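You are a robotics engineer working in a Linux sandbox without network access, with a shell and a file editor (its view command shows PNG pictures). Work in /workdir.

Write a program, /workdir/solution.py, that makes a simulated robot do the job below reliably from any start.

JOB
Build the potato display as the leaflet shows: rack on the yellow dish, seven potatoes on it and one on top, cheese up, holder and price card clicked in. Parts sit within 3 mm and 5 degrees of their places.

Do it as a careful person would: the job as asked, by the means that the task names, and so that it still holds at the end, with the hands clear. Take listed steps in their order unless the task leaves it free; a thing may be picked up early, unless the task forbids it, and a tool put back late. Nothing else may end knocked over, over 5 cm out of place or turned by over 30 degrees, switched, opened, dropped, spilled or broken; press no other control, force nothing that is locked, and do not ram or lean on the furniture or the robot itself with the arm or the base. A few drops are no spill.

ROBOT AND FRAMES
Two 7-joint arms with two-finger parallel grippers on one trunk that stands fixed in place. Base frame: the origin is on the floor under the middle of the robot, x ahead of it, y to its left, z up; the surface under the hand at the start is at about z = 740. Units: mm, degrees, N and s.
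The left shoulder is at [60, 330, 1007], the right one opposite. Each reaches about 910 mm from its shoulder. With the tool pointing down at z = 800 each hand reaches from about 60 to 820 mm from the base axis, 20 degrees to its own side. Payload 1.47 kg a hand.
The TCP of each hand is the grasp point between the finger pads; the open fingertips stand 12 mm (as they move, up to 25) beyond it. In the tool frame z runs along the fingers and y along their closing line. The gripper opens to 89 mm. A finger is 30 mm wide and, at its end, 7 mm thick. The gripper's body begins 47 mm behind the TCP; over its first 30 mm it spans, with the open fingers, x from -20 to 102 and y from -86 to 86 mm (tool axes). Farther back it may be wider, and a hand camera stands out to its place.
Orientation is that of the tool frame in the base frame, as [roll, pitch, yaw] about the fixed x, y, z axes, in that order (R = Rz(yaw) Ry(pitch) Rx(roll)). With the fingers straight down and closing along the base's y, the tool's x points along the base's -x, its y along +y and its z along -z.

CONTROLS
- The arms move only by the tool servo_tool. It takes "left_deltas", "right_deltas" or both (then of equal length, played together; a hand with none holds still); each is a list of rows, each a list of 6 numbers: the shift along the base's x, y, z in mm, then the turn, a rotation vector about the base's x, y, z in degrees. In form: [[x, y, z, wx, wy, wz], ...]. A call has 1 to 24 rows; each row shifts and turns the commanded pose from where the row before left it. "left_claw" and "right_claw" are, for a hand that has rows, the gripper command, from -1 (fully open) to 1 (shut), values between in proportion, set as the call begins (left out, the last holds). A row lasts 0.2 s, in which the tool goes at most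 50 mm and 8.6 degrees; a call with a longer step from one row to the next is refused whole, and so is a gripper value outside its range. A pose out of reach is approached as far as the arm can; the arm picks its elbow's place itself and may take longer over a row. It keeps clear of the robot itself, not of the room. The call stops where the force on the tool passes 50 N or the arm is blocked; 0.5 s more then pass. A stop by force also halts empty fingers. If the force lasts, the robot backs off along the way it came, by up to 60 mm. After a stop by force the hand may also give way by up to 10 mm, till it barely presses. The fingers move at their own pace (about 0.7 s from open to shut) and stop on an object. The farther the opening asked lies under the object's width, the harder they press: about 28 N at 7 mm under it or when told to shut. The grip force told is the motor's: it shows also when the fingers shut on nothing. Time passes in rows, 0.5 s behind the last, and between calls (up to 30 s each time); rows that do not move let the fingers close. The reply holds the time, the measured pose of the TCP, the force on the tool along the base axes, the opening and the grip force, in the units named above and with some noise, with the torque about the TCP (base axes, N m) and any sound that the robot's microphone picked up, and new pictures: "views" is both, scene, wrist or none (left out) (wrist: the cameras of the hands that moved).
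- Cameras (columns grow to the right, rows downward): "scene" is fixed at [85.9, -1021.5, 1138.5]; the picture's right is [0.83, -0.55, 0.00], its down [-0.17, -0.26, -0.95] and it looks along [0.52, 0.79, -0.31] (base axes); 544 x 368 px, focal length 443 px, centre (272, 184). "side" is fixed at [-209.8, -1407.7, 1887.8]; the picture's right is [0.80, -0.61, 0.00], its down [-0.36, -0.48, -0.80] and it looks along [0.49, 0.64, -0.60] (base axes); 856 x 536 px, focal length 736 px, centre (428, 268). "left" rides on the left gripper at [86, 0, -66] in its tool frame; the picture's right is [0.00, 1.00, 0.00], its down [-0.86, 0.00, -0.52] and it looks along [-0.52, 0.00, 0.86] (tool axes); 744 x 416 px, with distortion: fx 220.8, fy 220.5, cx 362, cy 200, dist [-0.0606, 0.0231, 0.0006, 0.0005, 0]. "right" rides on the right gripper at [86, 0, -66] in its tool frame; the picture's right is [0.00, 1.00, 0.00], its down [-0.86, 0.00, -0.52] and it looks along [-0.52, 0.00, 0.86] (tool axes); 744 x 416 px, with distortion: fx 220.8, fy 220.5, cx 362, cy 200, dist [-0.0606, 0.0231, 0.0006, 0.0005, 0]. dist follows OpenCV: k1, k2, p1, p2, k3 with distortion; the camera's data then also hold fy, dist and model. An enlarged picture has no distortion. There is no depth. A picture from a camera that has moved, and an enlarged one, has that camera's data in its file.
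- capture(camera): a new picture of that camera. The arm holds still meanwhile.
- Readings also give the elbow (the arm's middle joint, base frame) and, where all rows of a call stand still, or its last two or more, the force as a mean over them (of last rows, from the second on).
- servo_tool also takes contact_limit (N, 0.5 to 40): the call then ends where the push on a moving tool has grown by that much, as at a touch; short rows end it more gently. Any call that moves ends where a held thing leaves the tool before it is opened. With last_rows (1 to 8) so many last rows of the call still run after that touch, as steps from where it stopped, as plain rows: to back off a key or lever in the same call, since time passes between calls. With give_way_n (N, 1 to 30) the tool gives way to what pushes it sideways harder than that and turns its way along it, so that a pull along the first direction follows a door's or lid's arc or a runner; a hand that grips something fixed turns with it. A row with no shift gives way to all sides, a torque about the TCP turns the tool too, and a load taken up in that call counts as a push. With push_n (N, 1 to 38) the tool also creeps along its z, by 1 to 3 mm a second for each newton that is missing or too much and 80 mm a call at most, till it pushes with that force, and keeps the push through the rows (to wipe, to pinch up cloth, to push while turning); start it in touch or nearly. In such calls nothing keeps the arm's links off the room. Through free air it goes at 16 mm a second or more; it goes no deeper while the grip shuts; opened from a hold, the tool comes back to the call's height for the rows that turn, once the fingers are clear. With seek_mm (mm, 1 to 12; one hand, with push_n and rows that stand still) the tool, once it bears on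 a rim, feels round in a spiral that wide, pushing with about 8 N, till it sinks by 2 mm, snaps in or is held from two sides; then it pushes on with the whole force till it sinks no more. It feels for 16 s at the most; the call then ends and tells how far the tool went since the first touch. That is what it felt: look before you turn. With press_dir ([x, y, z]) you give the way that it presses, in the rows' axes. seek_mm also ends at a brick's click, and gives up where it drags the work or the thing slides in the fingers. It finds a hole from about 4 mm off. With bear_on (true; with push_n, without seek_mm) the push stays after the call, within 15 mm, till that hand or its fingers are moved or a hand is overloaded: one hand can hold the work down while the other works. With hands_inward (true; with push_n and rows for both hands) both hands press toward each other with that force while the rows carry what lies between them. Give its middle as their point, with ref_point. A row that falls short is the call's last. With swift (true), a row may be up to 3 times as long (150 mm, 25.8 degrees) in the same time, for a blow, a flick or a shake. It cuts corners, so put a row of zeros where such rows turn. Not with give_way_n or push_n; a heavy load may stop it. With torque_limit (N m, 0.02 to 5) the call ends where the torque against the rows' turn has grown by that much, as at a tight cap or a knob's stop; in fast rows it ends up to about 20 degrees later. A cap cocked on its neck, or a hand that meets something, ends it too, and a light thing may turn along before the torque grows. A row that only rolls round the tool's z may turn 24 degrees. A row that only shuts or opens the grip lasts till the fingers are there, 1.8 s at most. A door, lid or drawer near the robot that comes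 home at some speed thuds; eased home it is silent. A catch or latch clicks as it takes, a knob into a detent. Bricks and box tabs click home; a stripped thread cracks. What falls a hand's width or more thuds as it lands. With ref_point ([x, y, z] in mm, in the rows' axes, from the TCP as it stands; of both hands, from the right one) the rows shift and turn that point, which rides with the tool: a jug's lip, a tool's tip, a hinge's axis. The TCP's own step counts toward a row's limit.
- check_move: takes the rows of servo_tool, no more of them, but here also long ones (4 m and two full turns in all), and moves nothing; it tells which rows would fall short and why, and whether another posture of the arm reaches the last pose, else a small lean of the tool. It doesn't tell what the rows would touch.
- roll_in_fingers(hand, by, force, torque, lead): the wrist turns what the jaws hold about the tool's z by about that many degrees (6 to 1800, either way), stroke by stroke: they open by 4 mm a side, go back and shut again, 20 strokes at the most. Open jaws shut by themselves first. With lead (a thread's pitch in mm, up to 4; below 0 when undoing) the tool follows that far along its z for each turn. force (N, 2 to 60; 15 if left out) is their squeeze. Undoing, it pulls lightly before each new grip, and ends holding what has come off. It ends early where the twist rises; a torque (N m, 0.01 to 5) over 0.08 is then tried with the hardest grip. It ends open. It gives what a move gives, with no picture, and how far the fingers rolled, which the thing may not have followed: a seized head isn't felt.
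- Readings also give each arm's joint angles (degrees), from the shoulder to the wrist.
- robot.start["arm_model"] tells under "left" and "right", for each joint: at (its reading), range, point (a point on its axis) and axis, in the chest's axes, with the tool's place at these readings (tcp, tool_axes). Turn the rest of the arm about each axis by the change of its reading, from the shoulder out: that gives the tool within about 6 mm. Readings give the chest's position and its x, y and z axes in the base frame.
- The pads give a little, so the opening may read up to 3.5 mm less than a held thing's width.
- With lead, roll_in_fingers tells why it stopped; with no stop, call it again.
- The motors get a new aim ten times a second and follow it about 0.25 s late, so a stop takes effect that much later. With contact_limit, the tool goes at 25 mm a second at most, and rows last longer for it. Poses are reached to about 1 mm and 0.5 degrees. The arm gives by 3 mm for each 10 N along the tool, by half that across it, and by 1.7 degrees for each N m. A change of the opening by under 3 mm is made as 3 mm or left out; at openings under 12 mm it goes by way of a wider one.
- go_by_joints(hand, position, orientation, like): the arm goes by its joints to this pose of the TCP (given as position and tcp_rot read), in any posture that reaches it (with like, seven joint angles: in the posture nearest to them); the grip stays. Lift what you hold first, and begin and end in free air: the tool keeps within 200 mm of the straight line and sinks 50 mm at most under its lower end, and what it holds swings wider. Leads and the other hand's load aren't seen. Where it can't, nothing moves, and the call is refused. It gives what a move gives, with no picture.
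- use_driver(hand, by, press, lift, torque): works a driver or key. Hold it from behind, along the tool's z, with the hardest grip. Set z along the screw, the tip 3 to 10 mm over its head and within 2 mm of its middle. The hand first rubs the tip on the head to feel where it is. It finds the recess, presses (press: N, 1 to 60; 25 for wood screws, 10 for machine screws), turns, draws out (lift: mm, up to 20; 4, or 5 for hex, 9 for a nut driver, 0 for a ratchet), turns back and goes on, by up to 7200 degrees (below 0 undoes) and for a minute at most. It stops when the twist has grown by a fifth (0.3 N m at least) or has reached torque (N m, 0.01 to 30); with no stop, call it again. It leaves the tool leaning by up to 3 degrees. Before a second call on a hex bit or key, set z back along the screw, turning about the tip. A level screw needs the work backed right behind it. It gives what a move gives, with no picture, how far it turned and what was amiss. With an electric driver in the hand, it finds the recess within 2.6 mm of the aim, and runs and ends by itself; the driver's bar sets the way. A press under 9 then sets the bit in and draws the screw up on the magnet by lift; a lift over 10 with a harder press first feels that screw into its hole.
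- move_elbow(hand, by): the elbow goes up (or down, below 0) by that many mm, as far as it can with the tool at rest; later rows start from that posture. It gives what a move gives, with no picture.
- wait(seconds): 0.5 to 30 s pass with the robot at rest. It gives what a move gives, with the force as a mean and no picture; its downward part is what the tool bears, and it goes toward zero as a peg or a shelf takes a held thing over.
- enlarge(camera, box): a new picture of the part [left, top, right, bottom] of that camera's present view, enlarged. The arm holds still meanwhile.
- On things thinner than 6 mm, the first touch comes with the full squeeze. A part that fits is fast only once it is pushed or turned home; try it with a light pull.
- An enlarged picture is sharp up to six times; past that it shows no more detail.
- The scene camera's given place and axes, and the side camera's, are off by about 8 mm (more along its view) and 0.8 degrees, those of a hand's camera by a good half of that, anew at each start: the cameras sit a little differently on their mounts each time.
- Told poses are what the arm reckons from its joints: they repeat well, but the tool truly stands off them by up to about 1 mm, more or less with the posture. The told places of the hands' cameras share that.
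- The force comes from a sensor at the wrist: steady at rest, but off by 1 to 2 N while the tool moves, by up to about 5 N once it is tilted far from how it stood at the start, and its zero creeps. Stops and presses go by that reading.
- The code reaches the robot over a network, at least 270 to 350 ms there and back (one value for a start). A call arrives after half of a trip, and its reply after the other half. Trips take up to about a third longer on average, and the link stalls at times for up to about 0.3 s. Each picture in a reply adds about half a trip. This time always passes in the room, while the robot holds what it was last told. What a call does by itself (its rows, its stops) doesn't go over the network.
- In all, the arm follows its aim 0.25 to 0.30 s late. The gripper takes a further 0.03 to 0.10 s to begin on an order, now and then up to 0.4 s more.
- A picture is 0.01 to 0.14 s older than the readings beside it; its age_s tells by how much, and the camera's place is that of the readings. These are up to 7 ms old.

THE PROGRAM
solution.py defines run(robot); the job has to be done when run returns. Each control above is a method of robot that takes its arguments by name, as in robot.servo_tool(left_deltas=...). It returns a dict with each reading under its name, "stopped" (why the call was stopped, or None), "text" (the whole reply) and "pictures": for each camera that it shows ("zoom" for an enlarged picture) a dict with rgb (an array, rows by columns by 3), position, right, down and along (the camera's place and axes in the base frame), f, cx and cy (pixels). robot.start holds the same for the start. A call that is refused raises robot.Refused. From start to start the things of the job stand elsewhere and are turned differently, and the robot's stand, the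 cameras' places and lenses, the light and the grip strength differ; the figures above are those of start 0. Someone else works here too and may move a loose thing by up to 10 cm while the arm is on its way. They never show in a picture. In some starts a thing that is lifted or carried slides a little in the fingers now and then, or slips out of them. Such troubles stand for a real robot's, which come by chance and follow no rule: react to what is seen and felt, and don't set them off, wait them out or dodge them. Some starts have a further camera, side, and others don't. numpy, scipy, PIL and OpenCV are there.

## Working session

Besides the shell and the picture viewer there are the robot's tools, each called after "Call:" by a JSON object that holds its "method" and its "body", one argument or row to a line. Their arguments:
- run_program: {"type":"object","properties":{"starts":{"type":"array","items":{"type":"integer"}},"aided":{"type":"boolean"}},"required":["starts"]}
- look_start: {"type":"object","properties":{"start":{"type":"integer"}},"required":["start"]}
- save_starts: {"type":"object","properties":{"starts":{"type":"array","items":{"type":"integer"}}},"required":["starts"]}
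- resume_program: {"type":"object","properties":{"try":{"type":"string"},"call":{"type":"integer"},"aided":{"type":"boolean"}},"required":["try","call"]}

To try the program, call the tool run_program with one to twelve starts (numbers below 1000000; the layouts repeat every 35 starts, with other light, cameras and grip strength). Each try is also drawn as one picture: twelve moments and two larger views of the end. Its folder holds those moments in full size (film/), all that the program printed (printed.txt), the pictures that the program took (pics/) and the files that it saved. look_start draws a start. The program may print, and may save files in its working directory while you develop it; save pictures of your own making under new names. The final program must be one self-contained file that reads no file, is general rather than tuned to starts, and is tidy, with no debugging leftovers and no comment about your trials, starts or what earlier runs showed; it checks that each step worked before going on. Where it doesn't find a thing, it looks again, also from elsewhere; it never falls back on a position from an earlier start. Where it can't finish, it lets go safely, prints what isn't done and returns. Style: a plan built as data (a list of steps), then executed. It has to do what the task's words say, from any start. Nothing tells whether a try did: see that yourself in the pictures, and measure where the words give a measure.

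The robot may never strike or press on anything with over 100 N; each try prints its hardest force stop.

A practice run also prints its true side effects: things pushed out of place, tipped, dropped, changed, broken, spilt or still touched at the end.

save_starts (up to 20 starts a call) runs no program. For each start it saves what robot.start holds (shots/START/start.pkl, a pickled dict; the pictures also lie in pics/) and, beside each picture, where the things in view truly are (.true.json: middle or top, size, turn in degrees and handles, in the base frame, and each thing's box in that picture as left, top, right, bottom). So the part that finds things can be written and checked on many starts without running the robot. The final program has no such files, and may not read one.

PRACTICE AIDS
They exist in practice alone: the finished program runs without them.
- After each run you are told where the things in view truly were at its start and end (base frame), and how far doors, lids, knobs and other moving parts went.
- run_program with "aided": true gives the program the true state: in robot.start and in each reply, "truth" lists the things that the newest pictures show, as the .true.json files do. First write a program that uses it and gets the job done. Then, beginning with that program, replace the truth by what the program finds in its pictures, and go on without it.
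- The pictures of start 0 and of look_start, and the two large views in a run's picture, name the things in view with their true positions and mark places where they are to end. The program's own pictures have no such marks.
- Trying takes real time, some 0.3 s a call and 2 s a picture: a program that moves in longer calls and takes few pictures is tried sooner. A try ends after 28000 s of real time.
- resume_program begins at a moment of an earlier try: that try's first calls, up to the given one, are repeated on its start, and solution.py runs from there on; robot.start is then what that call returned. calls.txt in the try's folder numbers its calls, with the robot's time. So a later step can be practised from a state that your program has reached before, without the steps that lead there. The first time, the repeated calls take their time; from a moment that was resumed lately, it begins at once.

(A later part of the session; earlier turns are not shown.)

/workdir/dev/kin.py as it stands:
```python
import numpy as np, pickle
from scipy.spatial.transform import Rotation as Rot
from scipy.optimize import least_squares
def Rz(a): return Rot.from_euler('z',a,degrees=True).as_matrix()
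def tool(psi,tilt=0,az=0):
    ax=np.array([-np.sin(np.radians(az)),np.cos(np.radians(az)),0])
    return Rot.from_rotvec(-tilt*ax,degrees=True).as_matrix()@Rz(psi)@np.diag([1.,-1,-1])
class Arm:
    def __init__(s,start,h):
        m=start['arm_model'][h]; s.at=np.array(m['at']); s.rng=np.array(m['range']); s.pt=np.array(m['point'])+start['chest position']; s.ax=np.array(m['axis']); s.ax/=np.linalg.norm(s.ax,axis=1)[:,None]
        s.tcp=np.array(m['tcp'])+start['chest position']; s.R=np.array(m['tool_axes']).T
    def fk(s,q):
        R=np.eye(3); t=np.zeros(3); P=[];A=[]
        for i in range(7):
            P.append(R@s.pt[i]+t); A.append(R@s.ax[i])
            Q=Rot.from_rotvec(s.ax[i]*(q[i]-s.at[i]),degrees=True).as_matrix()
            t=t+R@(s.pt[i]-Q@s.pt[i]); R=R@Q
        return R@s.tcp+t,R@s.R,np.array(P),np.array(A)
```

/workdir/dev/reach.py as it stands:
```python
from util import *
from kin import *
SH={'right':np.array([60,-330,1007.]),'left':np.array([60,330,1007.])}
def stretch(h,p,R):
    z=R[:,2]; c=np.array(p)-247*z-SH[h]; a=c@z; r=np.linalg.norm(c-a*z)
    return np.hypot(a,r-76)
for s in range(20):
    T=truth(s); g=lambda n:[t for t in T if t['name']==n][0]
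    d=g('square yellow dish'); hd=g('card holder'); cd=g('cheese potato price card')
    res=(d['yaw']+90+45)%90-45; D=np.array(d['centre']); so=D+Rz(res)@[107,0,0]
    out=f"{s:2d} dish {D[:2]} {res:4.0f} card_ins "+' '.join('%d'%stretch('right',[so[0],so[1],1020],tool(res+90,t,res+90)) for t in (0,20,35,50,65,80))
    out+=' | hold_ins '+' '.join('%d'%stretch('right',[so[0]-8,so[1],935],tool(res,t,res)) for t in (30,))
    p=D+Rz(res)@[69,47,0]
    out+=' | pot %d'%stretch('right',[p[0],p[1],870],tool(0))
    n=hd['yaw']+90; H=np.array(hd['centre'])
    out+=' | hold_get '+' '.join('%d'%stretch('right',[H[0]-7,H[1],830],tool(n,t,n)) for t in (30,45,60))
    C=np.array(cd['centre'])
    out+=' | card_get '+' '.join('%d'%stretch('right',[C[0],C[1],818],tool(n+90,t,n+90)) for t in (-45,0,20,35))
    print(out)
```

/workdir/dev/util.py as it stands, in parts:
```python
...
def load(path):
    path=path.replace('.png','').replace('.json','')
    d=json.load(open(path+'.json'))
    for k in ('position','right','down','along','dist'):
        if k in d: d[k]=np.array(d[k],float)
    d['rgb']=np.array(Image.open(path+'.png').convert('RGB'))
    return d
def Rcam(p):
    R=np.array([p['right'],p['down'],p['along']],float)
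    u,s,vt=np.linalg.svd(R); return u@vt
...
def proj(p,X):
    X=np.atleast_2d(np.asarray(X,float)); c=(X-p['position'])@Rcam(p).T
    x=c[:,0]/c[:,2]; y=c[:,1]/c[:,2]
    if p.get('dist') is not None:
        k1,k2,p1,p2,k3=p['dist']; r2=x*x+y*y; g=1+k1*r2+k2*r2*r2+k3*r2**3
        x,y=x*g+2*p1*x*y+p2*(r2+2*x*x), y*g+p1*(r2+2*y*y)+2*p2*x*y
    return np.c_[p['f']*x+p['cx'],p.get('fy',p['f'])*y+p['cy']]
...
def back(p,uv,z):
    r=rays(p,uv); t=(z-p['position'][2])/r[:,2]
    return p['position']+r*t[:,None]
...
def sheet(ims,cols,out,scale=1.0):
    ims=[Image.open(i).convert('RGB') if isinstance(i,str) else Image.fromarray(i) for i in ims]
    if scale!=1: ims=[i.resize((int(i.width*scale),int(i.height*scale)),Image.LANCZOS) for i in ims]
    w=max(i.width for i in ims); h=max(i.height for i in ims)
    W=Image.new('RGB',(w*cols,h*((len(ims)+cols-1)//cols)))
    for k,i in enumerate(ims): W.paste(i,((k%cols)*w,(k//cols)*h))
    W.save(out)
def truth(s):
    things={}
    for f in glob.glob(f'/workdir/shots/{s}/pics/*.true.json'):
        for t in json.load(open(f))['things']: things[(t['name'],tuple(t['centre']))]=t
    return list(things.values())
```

View /workdir/pics/a.png

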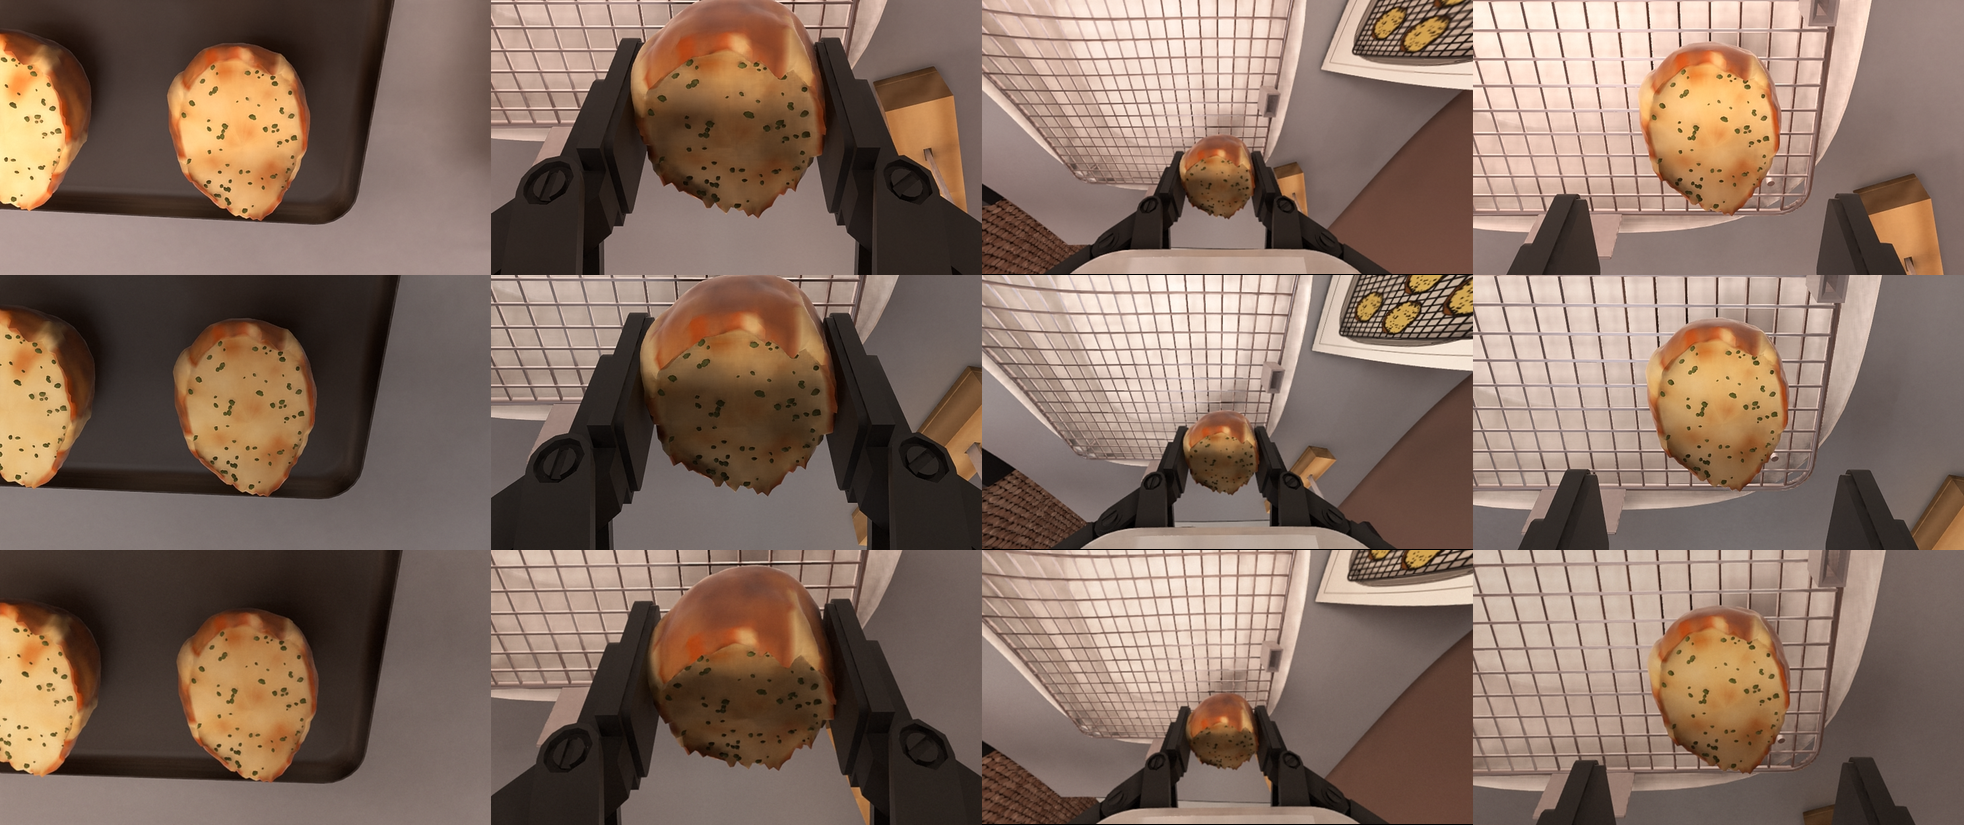

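View /workdir/pics/b.png

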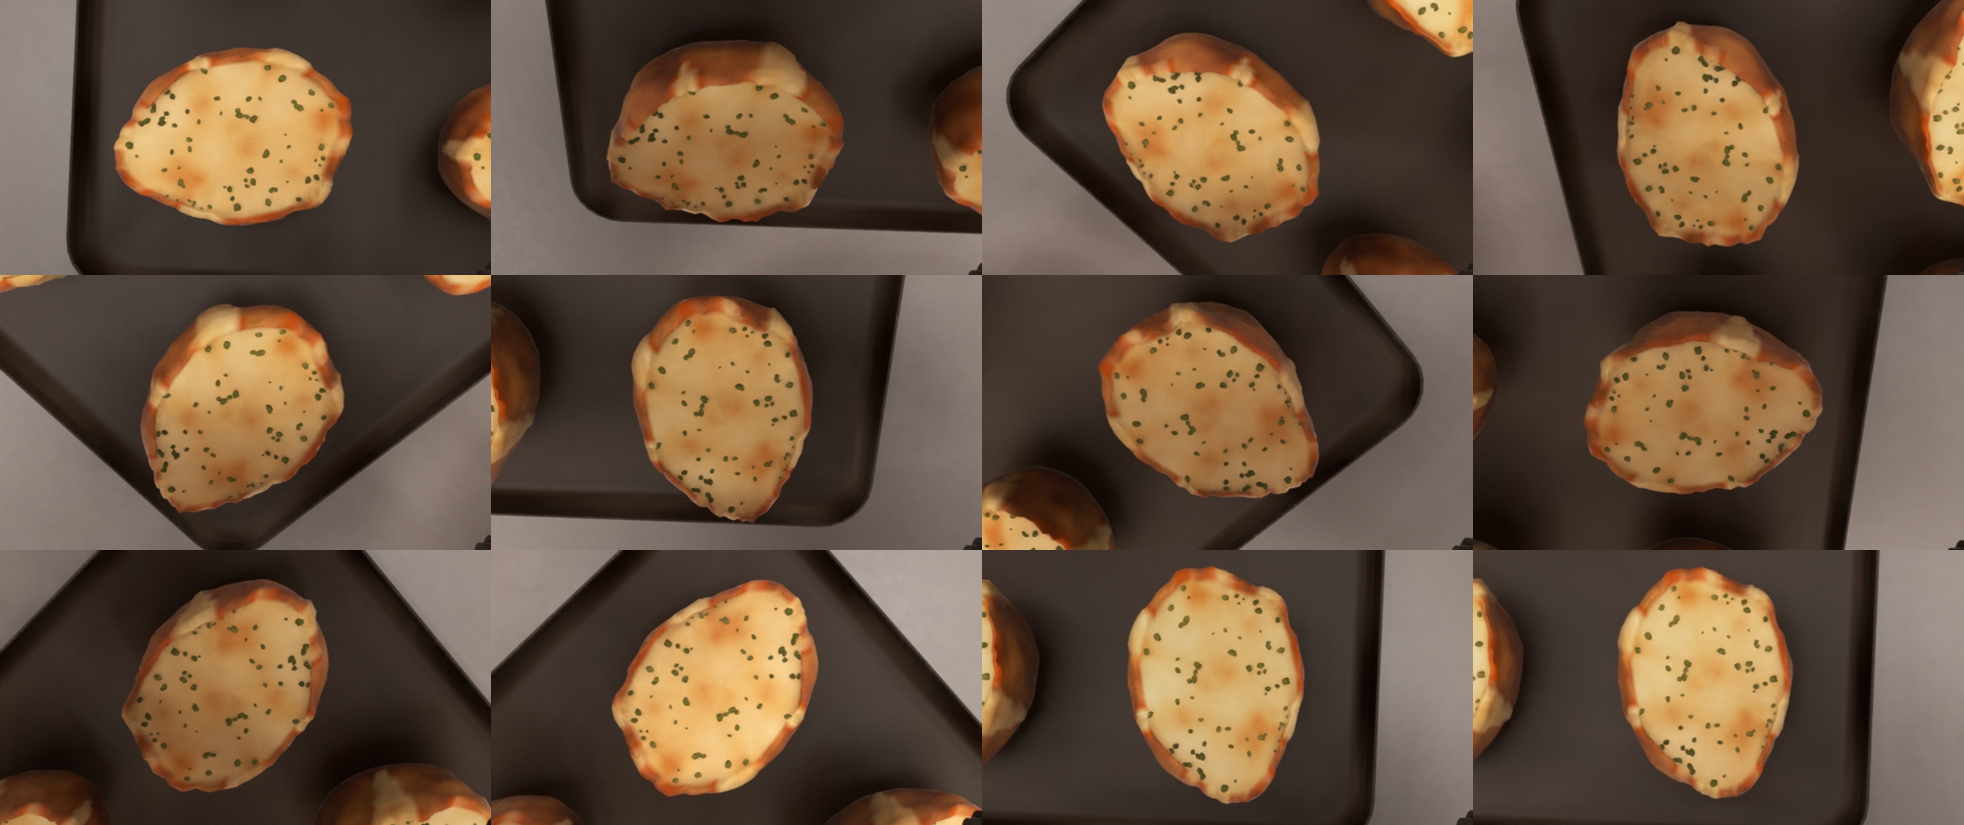

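View /workdir/dev/leaf_rect.png

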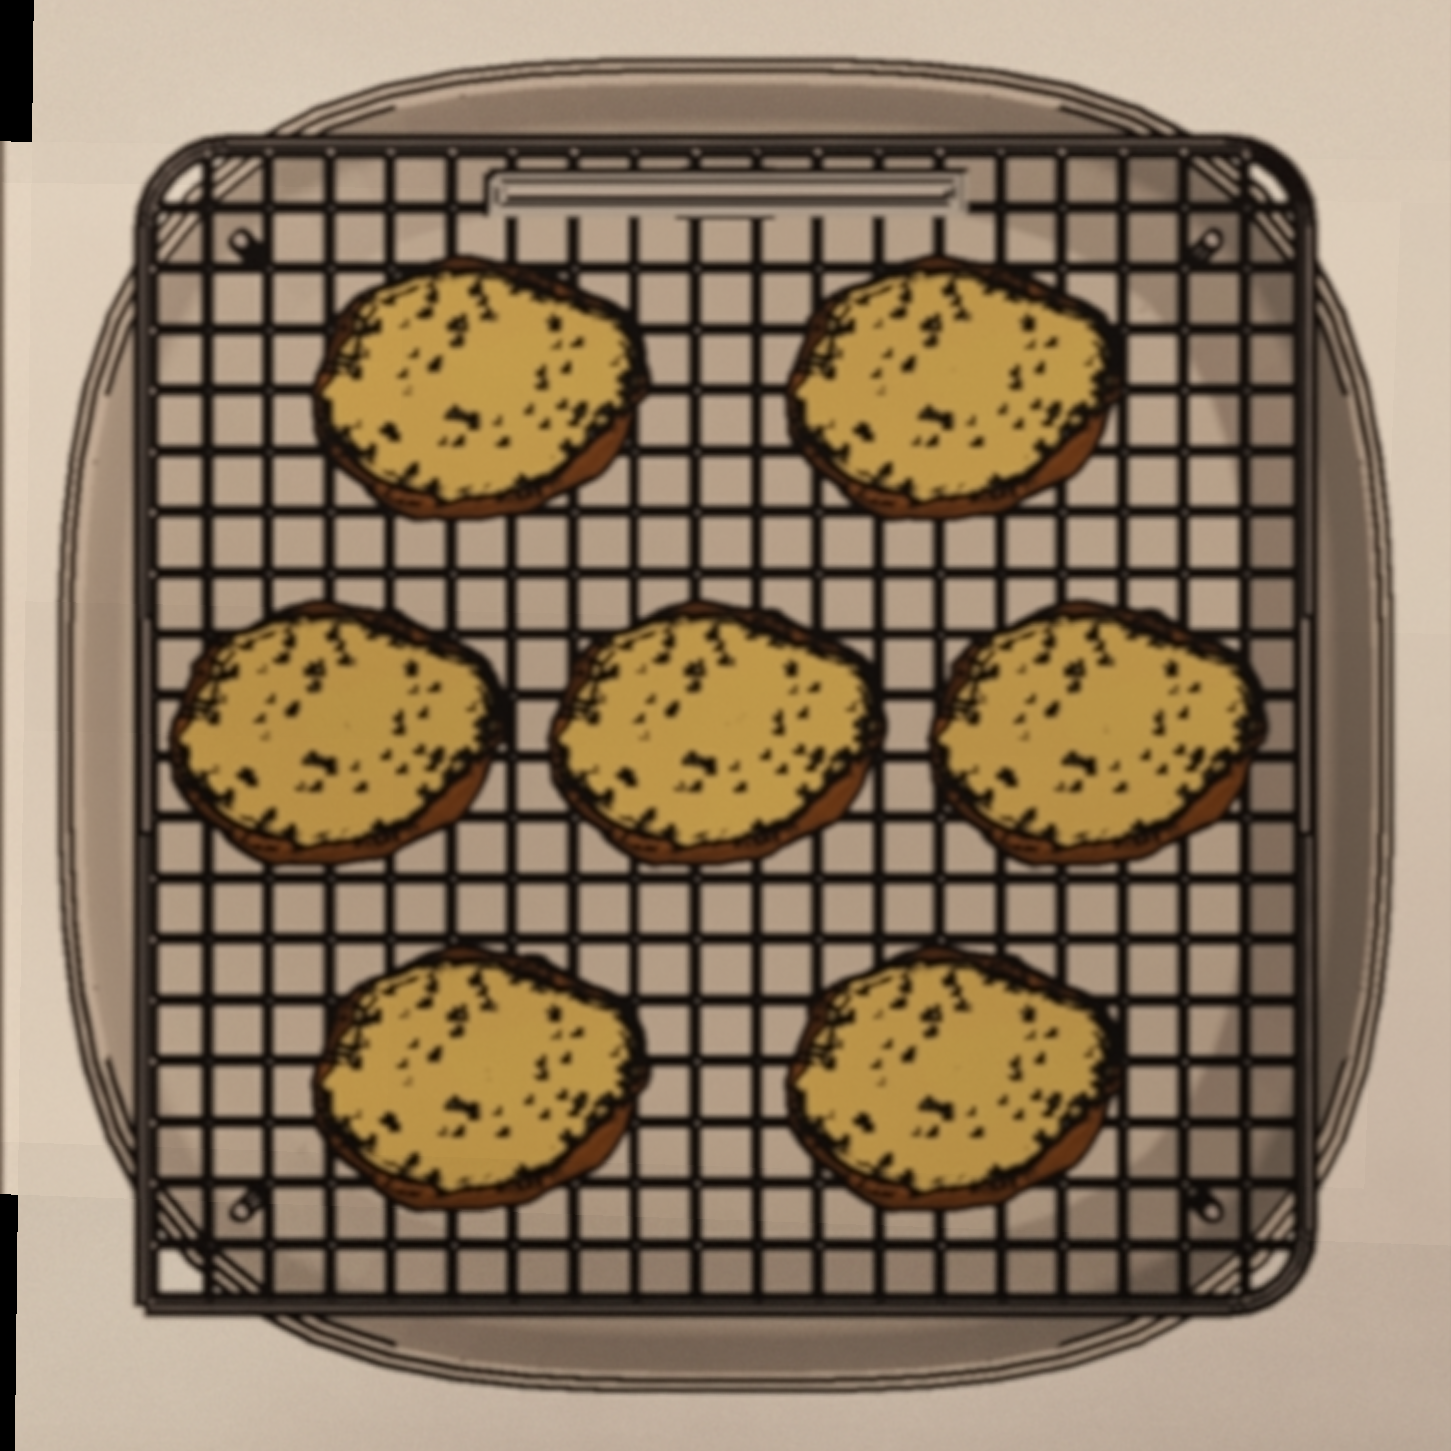

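```bash
cd /workdir/dev && cat > spk.py <<'EOF'
from util import *
from scipy.spatial import cKDTree
def specks(rgb,scale):
    """scale: px per mm at the potato"""
    im=cv2.GaussianBlur(rgb.astype('f4'),(0,0),max(0.6,0.16*scale))+4
    k=int(4.5*scale)|1
    ker=cv2.getStructuringElement(cv2.MORPH_ELLIPSE,(k,k))
    r=im[...,0]
    bg=cv2.morphologyEx(r,cv2.MORPH_CLOSE,ker)
    gb=cv2.morphologyEx(im[...,1],cv2.MORPH_CLOSE,ker)
    bb=cv2.blur(im[...,2],(k,k))
    dark=1-r/bg
    m=(dark>0.24)&(im[...,1]/r>gb/bg+0.0)&(bb<0.72*bg)
    n,lab,st,_=cv2.connectedComponentsWithStats(m.astype('u1'))
    w=(dark-0.15)*m
    ys,xs=np.nonzero(m); l=lab[ys,xs]; ww=w[ys,xs]
    W=np.bincount(l,ww,n)+1e-9
    c=np.c_[np.bincount(l,ww*xs,n)/W,np.bincount(l,ww*ys,n)/W]
    a=st[:,4]/scale**2
    ok=(a>0.25)&(a<20); ok[0]=False
    return c[ok],a[ok]
if __name__=='__main__':
    ims=[]
    for f,dist in (('008_start0/z10',166),('008_start0/z1',166),('009_start1/pot0_b',108),('009_start5/pot0_b',108),('009_start3/pot0_a',200),('009_start2/pot0_d',160)):
        p=load('../runs/'+f); c,a=specks(p['rgb'],p['f']/dist); im=p['rgb'].copy()
        for (u,v),ar in zip(c,a): cv2.circle(im,(int(round(u)),int(round(v))),7,(0,0,255),1)
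        ims.append(im); print(f,len(c))
    sheet(ims,2,'../pics/a.png')
EOF
python spk.py
```

```text
008_start0/z10 51
008_start0/z1 53
009_start1/pot0_b 69
009_start5/pot0_b 87
009_start3/pot0_a 92
009_start2/pot0_d 25
```

View /workdir/pics/a.png

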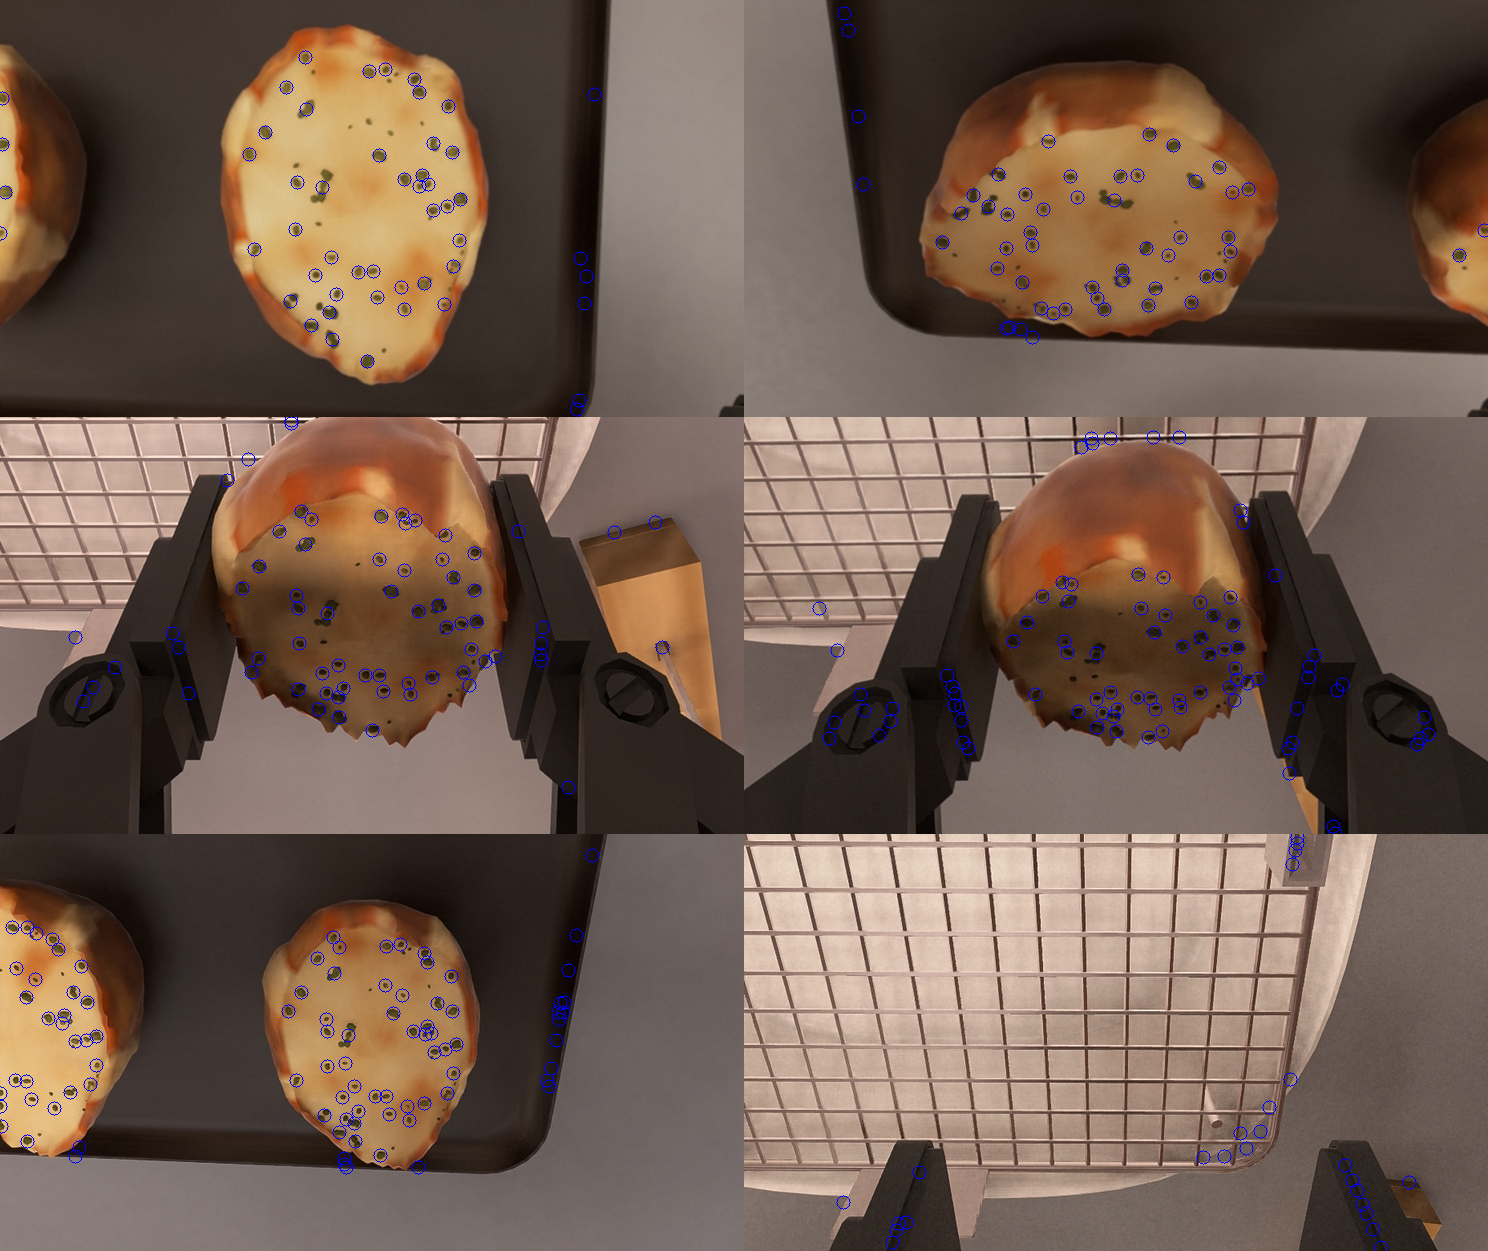

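```bash
cd /workdir/dev && sed -i 's/&(bb<0.72\*bg)/\&(bb<0.68*bg)\&(bg>55)/' spk.py && cat > bundle.py <<'EOF'
from spk import *
from scipy.optimize import least_squares
from scipy.spatial.transform import Rotation as Rot
ps=[load(f'../runs/008_start0/z{i}') for i in range(13)]
C=np.array([476,61,783.])
det=[]
for p in ps:
    d=(C-p['position'])@p['along']; c,a=specks(p['rgb'],p['f']/d); X=back(p,c,783); ok=np.linalg.norm(X-C,axis=1)<42; det.append((c[ok],a[ok]))
def cam(p,m,e=np.zeros(6)):
    R=Rcam(p); q=dict(p); q['position']=p['position']+m[:3]@R+e[:3]
    R2=Rot.from_rotvec(m[3:],degrees=True).as_matrix().T@R@Rot.from_rotvec(e[3:],degrees=True).as_matrix().T
    q['right'],q['down'],q['along']=R2; return q
# initial: union of two top views
P=back(ps[10],det[10][0],783)
def align(A,B):
    best=(0,None)
    t=cKDTree(B)
    for a in A:
        for b in B:
            s=b-a
            if np.linalg.norm(s)>14: continue
            d,_=t.query(A+s); n=(np.exp(-d**2/2)).sum()
            if n>best[0]: best=(n,s)
    return best
obs=[]
for i,p in enumerate(ps):
    X=back(p,det[i][0],783); n,s=align(P[:,:2],X[:,:2]); A=P[:,:2]+s
    for it in range(4):
        d,j=cKDTree(X[:,:2]).query(A); ok=d<1.5
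        M,_=cv2.estimateAffine2D(P[ok,:2],X[j[ok],:2],ransacReprojThreshold=0.8); A=P[:,:2]@M[:,:2].T+M[:,2]
    d,j=cKDTree(X[:,:2]).query(A); ok=d<1.0
    print(i,len(X),round(n,1),s.round(1),ok.sum())
    obs+= [(i,k,*det[i][0][j[k]]) for k in np.nonzero(ok)[0]]
m=np.zeros(6); E=np.zeros((13,6))
def solve(P,m,E,obs):
    obs=np.array(obs); vi=obs[:,0].astype(int); pi=obs[:,1].astype(int); uv=obs[:,2:]
    def res(x,full=True):
        m=x[:6]; E=x[6:84].reshape(13,6); Q=x[84:].reshape(-1,3); r=np.zeros_like(uv)
        for i,p in enumerate(ps): r[vi==i]=proj(cam(p,m,E[i]),Q[pi[vi==i]])-uv[vi==i]
        if not full: return r
        return np.r_[r.ravel()/0.4,(E/[.3,.3,.3,.05,.05,.05]).ravel(),m/[5,5,5,1,1,1],(Q[:,2]-783)/20]
    s=least_squares(res,np.r_[m,E.ravel(),P.ravel()],loss='soft_l1',max_nfev=25); x=s.x
    return x[84:].reshape(-1,3),x[:6],x[6:84].reshape(13,6),res(x,False),vi,pi
for rnd in range(3):
    P,m,E,r,vi,pi=solve(P,m,E,obs)
    print('rms',np.sqrt((r**2).mean()),np.median(np.abs(r)),len(obs),'mount',m.round(2))
    if rnd==2: break
    # add new points from other views
    if rnd==0:
        for i in (0,1,5,7,3):
            q=cam(ps[i],m,E[i]); d,_=cKDTree(proj(q,P)).query(det[i][0]); new=det[i][0][d>6]
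            if len(new): P=np.r_[P,back(q,new,np.median(P[:,2]))]
    obs=[]
    for i,p in enumerate(ps):
        d,j=cKDTree(det[i][0]).query(proj(cam(p,m,E[i]),P))
        obs+=[(i,k,*det[i][0][j[k]]) for k in np.nonzero(d<(3.5 if rnd==0 else 2))[0]]
    cnt=np.bincount([o[1] for o in obs],minlength=len(P)); keep=np.nonzero(cnt>=6)[0]; mp={k:n for n,k in enumerate(keep)}
    obs=[(i,mp[k],u,v) for i,k,u,v in obs if k in mp]; P=P[keep]
print(E.round(2))
cnt=np.bincount(pi); rm=np.sqrt(np.bincount(pi,(r**2).sum(1))/cnt)
area=np.zeros(len(P))
for k in range(len(P)):
    area[k]=np.median([det[i][1][np.argmin(np.linalg.norm(det[i][0]-[u,v],axis=1))] for i,kk,u,v in obs if kk==k])
np.savez('bundle.npz',P=P,cnt=cnt,rm=rm,area=area,m=m)
print(np.c_[P-[476,61,764],cnt,rm,area].round(2))
print([t for t in ps[0]['truth'] if t['name']=='cheese potato'][:1])
EOF
time python bundle.py
```

```text
0 46 40.7 [-4.6 -3.7] 41
1 46 31.9 [-4.7 -5.1] 35
2 45 37.4 [-3.1 -7.6] 40
3 48 38.3 [-0.5 -8.4] 41
4 48 36.1 [-3.7 -1.5] 38
5 52 38.3 [-0.8  0.2] 41
6 50 38.5 [ 2.4 -0.7] 40
7 46 38.6 [ 3.8 -3.6] 41
8 49 38.2 [ 3.  -6.7] 41
9 44 40.6 [ 2.5 -7.1] 41
10 41 41.0 [0. 0.] 41
11 42 37.9 [0.2 0.2] 40
12 36 33.1 [-4.7 -3.5] 35
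rms 0.4664430426460729 0.1033201145614413 515 mount [ 3.23 -0.41  1.17 -0.02  0.22 -0.45]
rms 0.24210860403760315 0.0798323404438861 558 mount [ 3.5  -0.69  6.9  -0.17  0.16 -0.36]
rms 0.20455631802822447 0.0801120240371489 556 mount [ 3.58 -0.13  5.49 -0.16  0.16 -0.34]
[[ 0.06 -0.11  0.03 -0.01 -0.01 -0.  ]
 [ 0.03  0.04  0.04 -0.   -0.01  0.  ]
 [ 0.07  0.08 -0.02  0.01 -0.    0.  ]
 [-0.05 -0.01 -0.13 -0.    0.01 -0.01]
 [-0.04 -0.01  0.03  0.01  0.01  0.01]
 [-0.02 -0.1   0.04 -0.   -0.    0.  ]
 [-0.11 -0.06  0.11 -0.    0.02 -0.  ]
 [ 0.08  0.02 -0.13 -0.   -0.01  0.01]
 [ 0.   -0.02 -0.05 -0.   -0.    0.01]
 [ 0.05 -0.03 -0.03 -0.   -0.    0.01]
 [-0.    0.07  0.05  0.   -0.   -0.01]
 [ 0.01  0.03  0.09  0.    0.   -0.01]
 [-0.09  0.09 -0.06  0.01  0.01 -0.01]]
[[ 28.24   8.94  22.13  13.     0.16   1.71]
 [ 26.33  -6.13  20.44  13.     0.12   1.32]
 [ 25.89  -2.94  20.27  13.     0.22   2.5 ]
 [ 24.48 -11.56  20.61  13.     0.23   2.28]
 [ 22.88  12.65  20.67  13.     0.28   2.32]
 [ 22.18 -12.46  19.9   13.     0.16   3.13]
 [ 18.93   8.91  19.47  13.     0.28   5.89]
 [ 19.41 -17.82  21.17  13.     0.1    1.91]
 [ 14.48  16.62  20.07  13.     0.17   3.76]
 [ 12.25 -15.3   19.95  13.     0.47   3.06]
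 [ 10.71 -18.77  21.01  13.     0.23   3.02]
 [ 10.2   19.55  21.15  13.     0.33   2.36]
 [ 10.02  -4.96  20.97  13.     0.19   3.81]
 [  4.12   5.72  21.06  13.     0.52  10.94]
 [  6.4  -13.04  20.29  11.     0.2    3.15]
 [  5.59  -9.67  21.52  13.     0.16   2.97]
 [  4.94  10.7   20.65  13.     0.33   2.05]
 [  4.67 -14.23  20.1   10.     0.32   1.28]
 [  4.28 -12.6   20.35  10.     0.3    1.2 ]
 [  1.93 -20.31  20.45  13.     0.12   4.14]
 [  0.49 -17.87  19.91  13.     0.19   1.44]
 [ -0.31 -15.19  20.02  13.     0.26   2.36]
 [ -4.02  10.74  21.07  13.     0.32   1.75]
 [ -5.96 -20.21  20.42  13.     0.17   1.21]
 [ -7.73  18.37  21.75  13.     0.3    2.45]
 [ -9.2    4.06  21.48  12.     0.18   1.13]
 [-10.65 -18.94  21.86  13.     0.91   2.4 ]
 [-11.83  -1.02  21.8   12.     0.21   1.94]
 [-11.65  -3.71  21.94  13.     0.16   1.51]
 [-12.49   6.99  21.01  12.     0.18   1.51]
 [-14.15 -13.57  20.5   13.     0.18   3.58]
 [-14.69  -9.15  21.53  11.     0.13   0.43]
 [-16.     2.98  21.64  12.     0.2    1.55]
 [-17.19  11.6   21.79   8.     0.7    4.49]
 [-16.67  -4.57  21.85  12.     0.11   1.57]
 [-17.98 -17.11  21.84  10.     0.24   0.35]
 [-19.37   4.52  21.48  12.     0.55   6.73]
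 [-18.86  -9.75  21.1   13.     0.09   1.58]
 [-21.83   7.72  22.74  13.     0.27   3.81]
 [-24.39   3.8   22.64  13.     0.13   5.5 ]
 [-28.53  -2.76  22.5   13.     0.15   4.44]
 [ 25.75   7.59  21.04   8.     0.12   0.35]
 [ -2.86   6.54  21.5   11.     0.17   0.56]
 [ 16.53  -2.9   20.26  10.     0.11   0.94]
 [ 14.33  -7.01  20.54  10.     0.15   0.65]
 [  8.16  10.82  20.68   8.     0.16   0.74]]
[{'name': 'cheese potato', 'centre': [476.0, 61.0, 764.0], 'size': [67.0, 53.0, 40.0], 'yaw': -179.0, 'tilt': 0, 'foot_top_z': [744.0, 783.0]}]
real	0m8.360s
user	0m13.401s
sys	0m0.064s
```

```bash
cd /workdir/dev && python -c "
from util import *
for s in range(20):
    T=truth(s); g=lambda n:[t for t in T if t['name']==n]
    f=lambda n:(lambda t:'(%4d %4d %4d)'%(t[0]['centre'][0],t[0]['centre'][1],t[0]['yaw']) if t else '-')(g(n))
    print('%2d'%s,'dish',f('square yellow dish'),'rack',f('potato rack'),'hold',f('card holder'),'card',f('cheese potato price card'),'block',f('slotted block'),'tray',f('dark baking tray'),'leaf',f('leaflet'))
"; python reach.py
```

```text
 0 dish ( 575 -186  -93) rack ( 471 -529  -11) hold ( 769 -467  -55) card ( 836 -561  -55) block - tray ( 576  141  -92) leaf -
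 1 dish ( 597 -164  -87) rack ( 484 -495   53) hold ( 818 -361  -66) card ( 866 -465  -66) block - tray ( 625  152  -89) leaf -
 2 dish ( 684 -232  -93) rack ( 586 -555  159) hold ( 857 -487 -102) card ( 834 -600 -102) block - tray ( 620   73  -91) leaf -
 3 dish ( 627 -176  -91) rack ( 606 -517 -112) hold ( 873 -411 -104) card ( 847 -523 -104) block - tray ( 580  141  -90) leaf -
 4 dish ( 589 -199  -87) rack ( 463 -528  -51) hold ( 832 -350  -89) card ( 836 -465  -89) block - tray ( 596  148  -84) leaf -
 5 dish ( 607 -158  -85) rack ( 537 -483   26) hold ( 802 -420  -65) card ( 850 -524  -65) block - tray ( 553  162  -96) leaf -
 6 dish ( 555 -167   70) rack ( 568 -481  -91) hold ( 861 -382  -85) card ( 872 -497  -85) block - tray ( 620  167  -88) leaf -
 7 dish ( 626 -149  -88) rack ( 486 -444 -175) hold ( 901 -319 -123) card ( 840 -416 -123) block - tray ( 613  181  -89) leaf -
 8 dish ( 598 -212  -90) rack ( 537 -542 -104) hold ( 792 -497  -98) card ( 776 -611  -98) block - tray ( 530  103  -84) leaf -
 9 dish ( 635 -116  -91) rack ( 498 -452  -87) hold ( 745 -421  -68) card ( 789 -527  -68) block - tray ( 613  204  -86) leaf -
10 dish ( 636 -175  -92) rack ( 581 -522   87) hold ( 850 -399 -109) card ( 814 -509 -109) block - tray ( 574  155  -96) leaf -
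11 dish ( 579 -114  -85) rack ( 507 -452  -56) hold ( 823 -383  -63) card ( 876 -485  -63) block - tray ( 603  205  -89) leaf -
12 dish ( 469 -177    8) rack ( 445 -517 -108) hold ( 751 -326  -78) card ( 776 -438  -78) block - tray ( 615  144  -89) leaf -
13 dish ( 631 -143   88) rack ( 519 -437   -3) hold ( 796 -363  -95) card ( 788 -478  -95) block - tray ( 609  162  -87) leaf -
14 dish ( 618 -187   -6) rack ( 594 -505  -80) hold ( 874 -386  -68) card ( 918 -492  -68) block - tray ( 582  149  -90) leaf -
15 dish ( 623 -203  -88) rack ( 504 -522 -160) hold ( 923 -389 -116) card ( 874 -493 -116) block - tray ( 613  134  -88) leaf -
16 dish ( 529 -212  167) rack ( 512 -542  -73) hold ( 821 -385  -68) card ( 865 -492  -68) block - tray ( 542  139  -98) leaf -
17 dish ( 595 -209    4) rack ( 480 -515 -164) hold ( 834 -303  -54) card ( 903 -395  -54) block - tray ( 613  163  -95) leaf -
18 dish ( 597 -293  177) rack ( 592 -632   46) hold ( 839 -455 -104) card ( 813 -567 -104) block - tray ( 550   10  -91) leaf -
19 dish ( 608 -155  -92) rack ( 486 -489  -80) hold ( 719 -402  -89) card ( 722 -516  -89) block - tray ( 546  171  -88) leaf -
 0 dish [ 575. -186.]   -3 card_ins 618 594 577 563 552 545 | hold_ins 457 | pot 550 | hold_get 563 537 523 | card_get 616 735 806 859
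 1 dish [ 597. -164.]    3 card_ins 645 626 613 602 593 588 | hold_ins 483 | pot 575 | hold_get 574 540 522 | card_get 662 743 794 833
 2 dish [ 684. -232.]   -3 card_ins 709 694 682 673 665 660 | hold_ins 551 | pot 643 | hold_get 616 579 566 | card_get 740 745 760 774
 3 dish [ 627. -176.]   -1 card_ins 667 646 631 618 609 602 | hold_ins 508 | pot 601 | hold_get 621 585 571 | card_get 754 736 739 746
 4 dish [ 589. -199.]    3 card_ins 630 616 606 597 590 585 | hold_ins 466 | pot 557 | hold_get 576 539 527 | card_get 698 714 733 752
 5 dish [ 607. -158.]    5 card_ins 656 639 628 618 610 605 | hold_ins 494 | pot 586 | hold_get 569 536 519 | card_get 646 739 797 840
 6 dish [ 555. -167.]  -20 card_ins 592 545 512 484 462 450 | hold_ins 445 | pot 539 | hold_get 607 571 556 | card_get 721 755 783 806
 7 dish [ 626. -149.]    2 card_ins 673 653 638 626 616 610 | hold_ins 515 | pot 607 | hold_get 664 632 614 | card_get 808 711 675 657
 8 dish [ 598. -212.]    0 card_ins 635 619 607 597 590 585 | hold_ins 472 | pot 563 | hold_get 555 519 506 | card_get 672 695 719 740
 9 dish [ 635. -116.]   -1 card_ins 689 661 641 625 612 604 | hold_ins 534 | pot 628 | hold_get 510 477 460 | card_get 592 681 737 779
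10 dish [ 636. -175.]   -2 card_ins 675 653 637 624 613 607 | hold_ins 517 | pot 610 | hold_get 600 564 548 | card_get 736 701 696 698
11 dish [ 579. -114.]    5 card_ins 643 620 604 591 580 574 | hold_ins 483 | pot 577 | hold_get 585 552 534 | card_get 665 756 813 855
12 dish [ 469. -177.]    8 card_ins 533 517 506 496 489 483 | hold_ins 362 | pot 452 | hold_get 497 461 448 | card_get 607 650 684 713
13 dish [ 631. -143.]   -2 card_ins 678 651 633 617 605 598 | hold_ins 521 | pot 616 | hold_get 540 504 492 | card_get 668 669 683 697
14 dish [ 618. -187.]   -6 card_ins 655 628 610 594 582 575 | hold_ins 497 | pot 591 | hold_get 631 597 578 | card_get 720 799 849 887
15 dish [ 623. -203.]    2 card_ins 659 645 635 627 620 615 | hold_ins 498 | pot 588 | hold_get 677 642 623 | card_get 818 756 738 730
16 dish [ 529. -212.]  -13 card_ins 567 534 510 490 474 464 | hold_ins 407 | pot 502 | hold_get 578 544 526 | card_get 667 747 798 837
17 dish [ 595. -209.]    4 card_ins 634 622 614 607 601 597 | hold_ins 470 | pot 559 | hold_get 598 566 548 | card_get 674 771 831 875
18 dish [ 597. -293.]   -3 card_ins 625 616 609 603 598 595 | hold_ins 459 | pot 548 | hold_get 593 556 543 | card_get 722 715 724 735
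19 dish [ 608. -155.]   -2 card_ins 654 629 611 596 584 577 | hold_ins 496 | pot 590 | hold_get 467 432 421 | card_get 583 614 643 668
```

```bash
cd /workdir/dev && python -c "
from util import *
sheet([f'../runs/003_start0/{n}.png' for n in ('leaf1','leaf4','hold0','hold1','hold2','hold3')],2,'../pics/a.png')
"; cat ../shots/0/pics/000_scene.true.json | head -c 1500
```

```text
{"time_s": 0.0, "things": [{"name": "square yellow dish", "centre": [575.0, -186.0, 776.0], "size": [270.0, 270.0, 71.0], "yaw": -93.0, "tilt": 0, "foot_top_z": [740.0, 811.0], "box": [177, 164, 308, 231]}, {"name": "potato rack", "centre": [471.0, -529.0, 765.0], "size": [237.0, 235.0, 51.0], "yaw": -11.0, "tilt": 0, "foot_top_z": [739.0, 790.0], "box": [205, 238, 398, 346]}, {"name": "cheese potato", "centre": [476.0, 61.0, 764.0], "size": [67.0, 53.0, 40.0], "yaw": -179.0, "tilt": 0, "foot_top_z": [744.0, 783.0], "box": [150, 169, 175, 190]}, {"name": "cheese potato", "centre": [479.0, 146.0, 764.0], "size": [67.0, 53.0, 40.0], "yaw": 174.0, "tilt": 0, "foot_top_z": [744.0, 783.0], "box": [140, 162, 164, 181]}, {"name": "cheese potato", "centre": [480.0, 229.0, 764.0], "size": [67.0, 53.0, 40.0], "yaw": -1.0, "tilt": 0, "foot_top_z": [744.0, 783.0], "box": [130, 156, 154, 173]}, {"name": "cheese potato", "centre": [574.0, 57.0, 764.0], "size": [67.0, 53.0, 40.0], "yaw": 178.0, "tilt": 0, "foot_top_z": [744.0, 783.0], "box": [185, 164, 208, 174]}, {"name": "cheese potato", "centre": [575.0, 140.0, 764.0], "size": [67.0, 53.0, 40.0], "yaw": -6.0, "tilt": 0, "foot_top_z": [744.0, 783.0], "box": [173, 158, 196, 176]}, {"name": "cheese potato", "centre": [580.0, 229.0, 764.0], "size": [67.0, 53.0, 40.0], "yaw": -177.0, "tilt": 0, "foot_top_z": [744.0, 783.0], "box": [164, 151, 186, 168]}, {"name":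 "cheese potato", "centre": [670.0, 50.0, 764.0], "size": [67.0, 53.0, 40.0], "yaw
```

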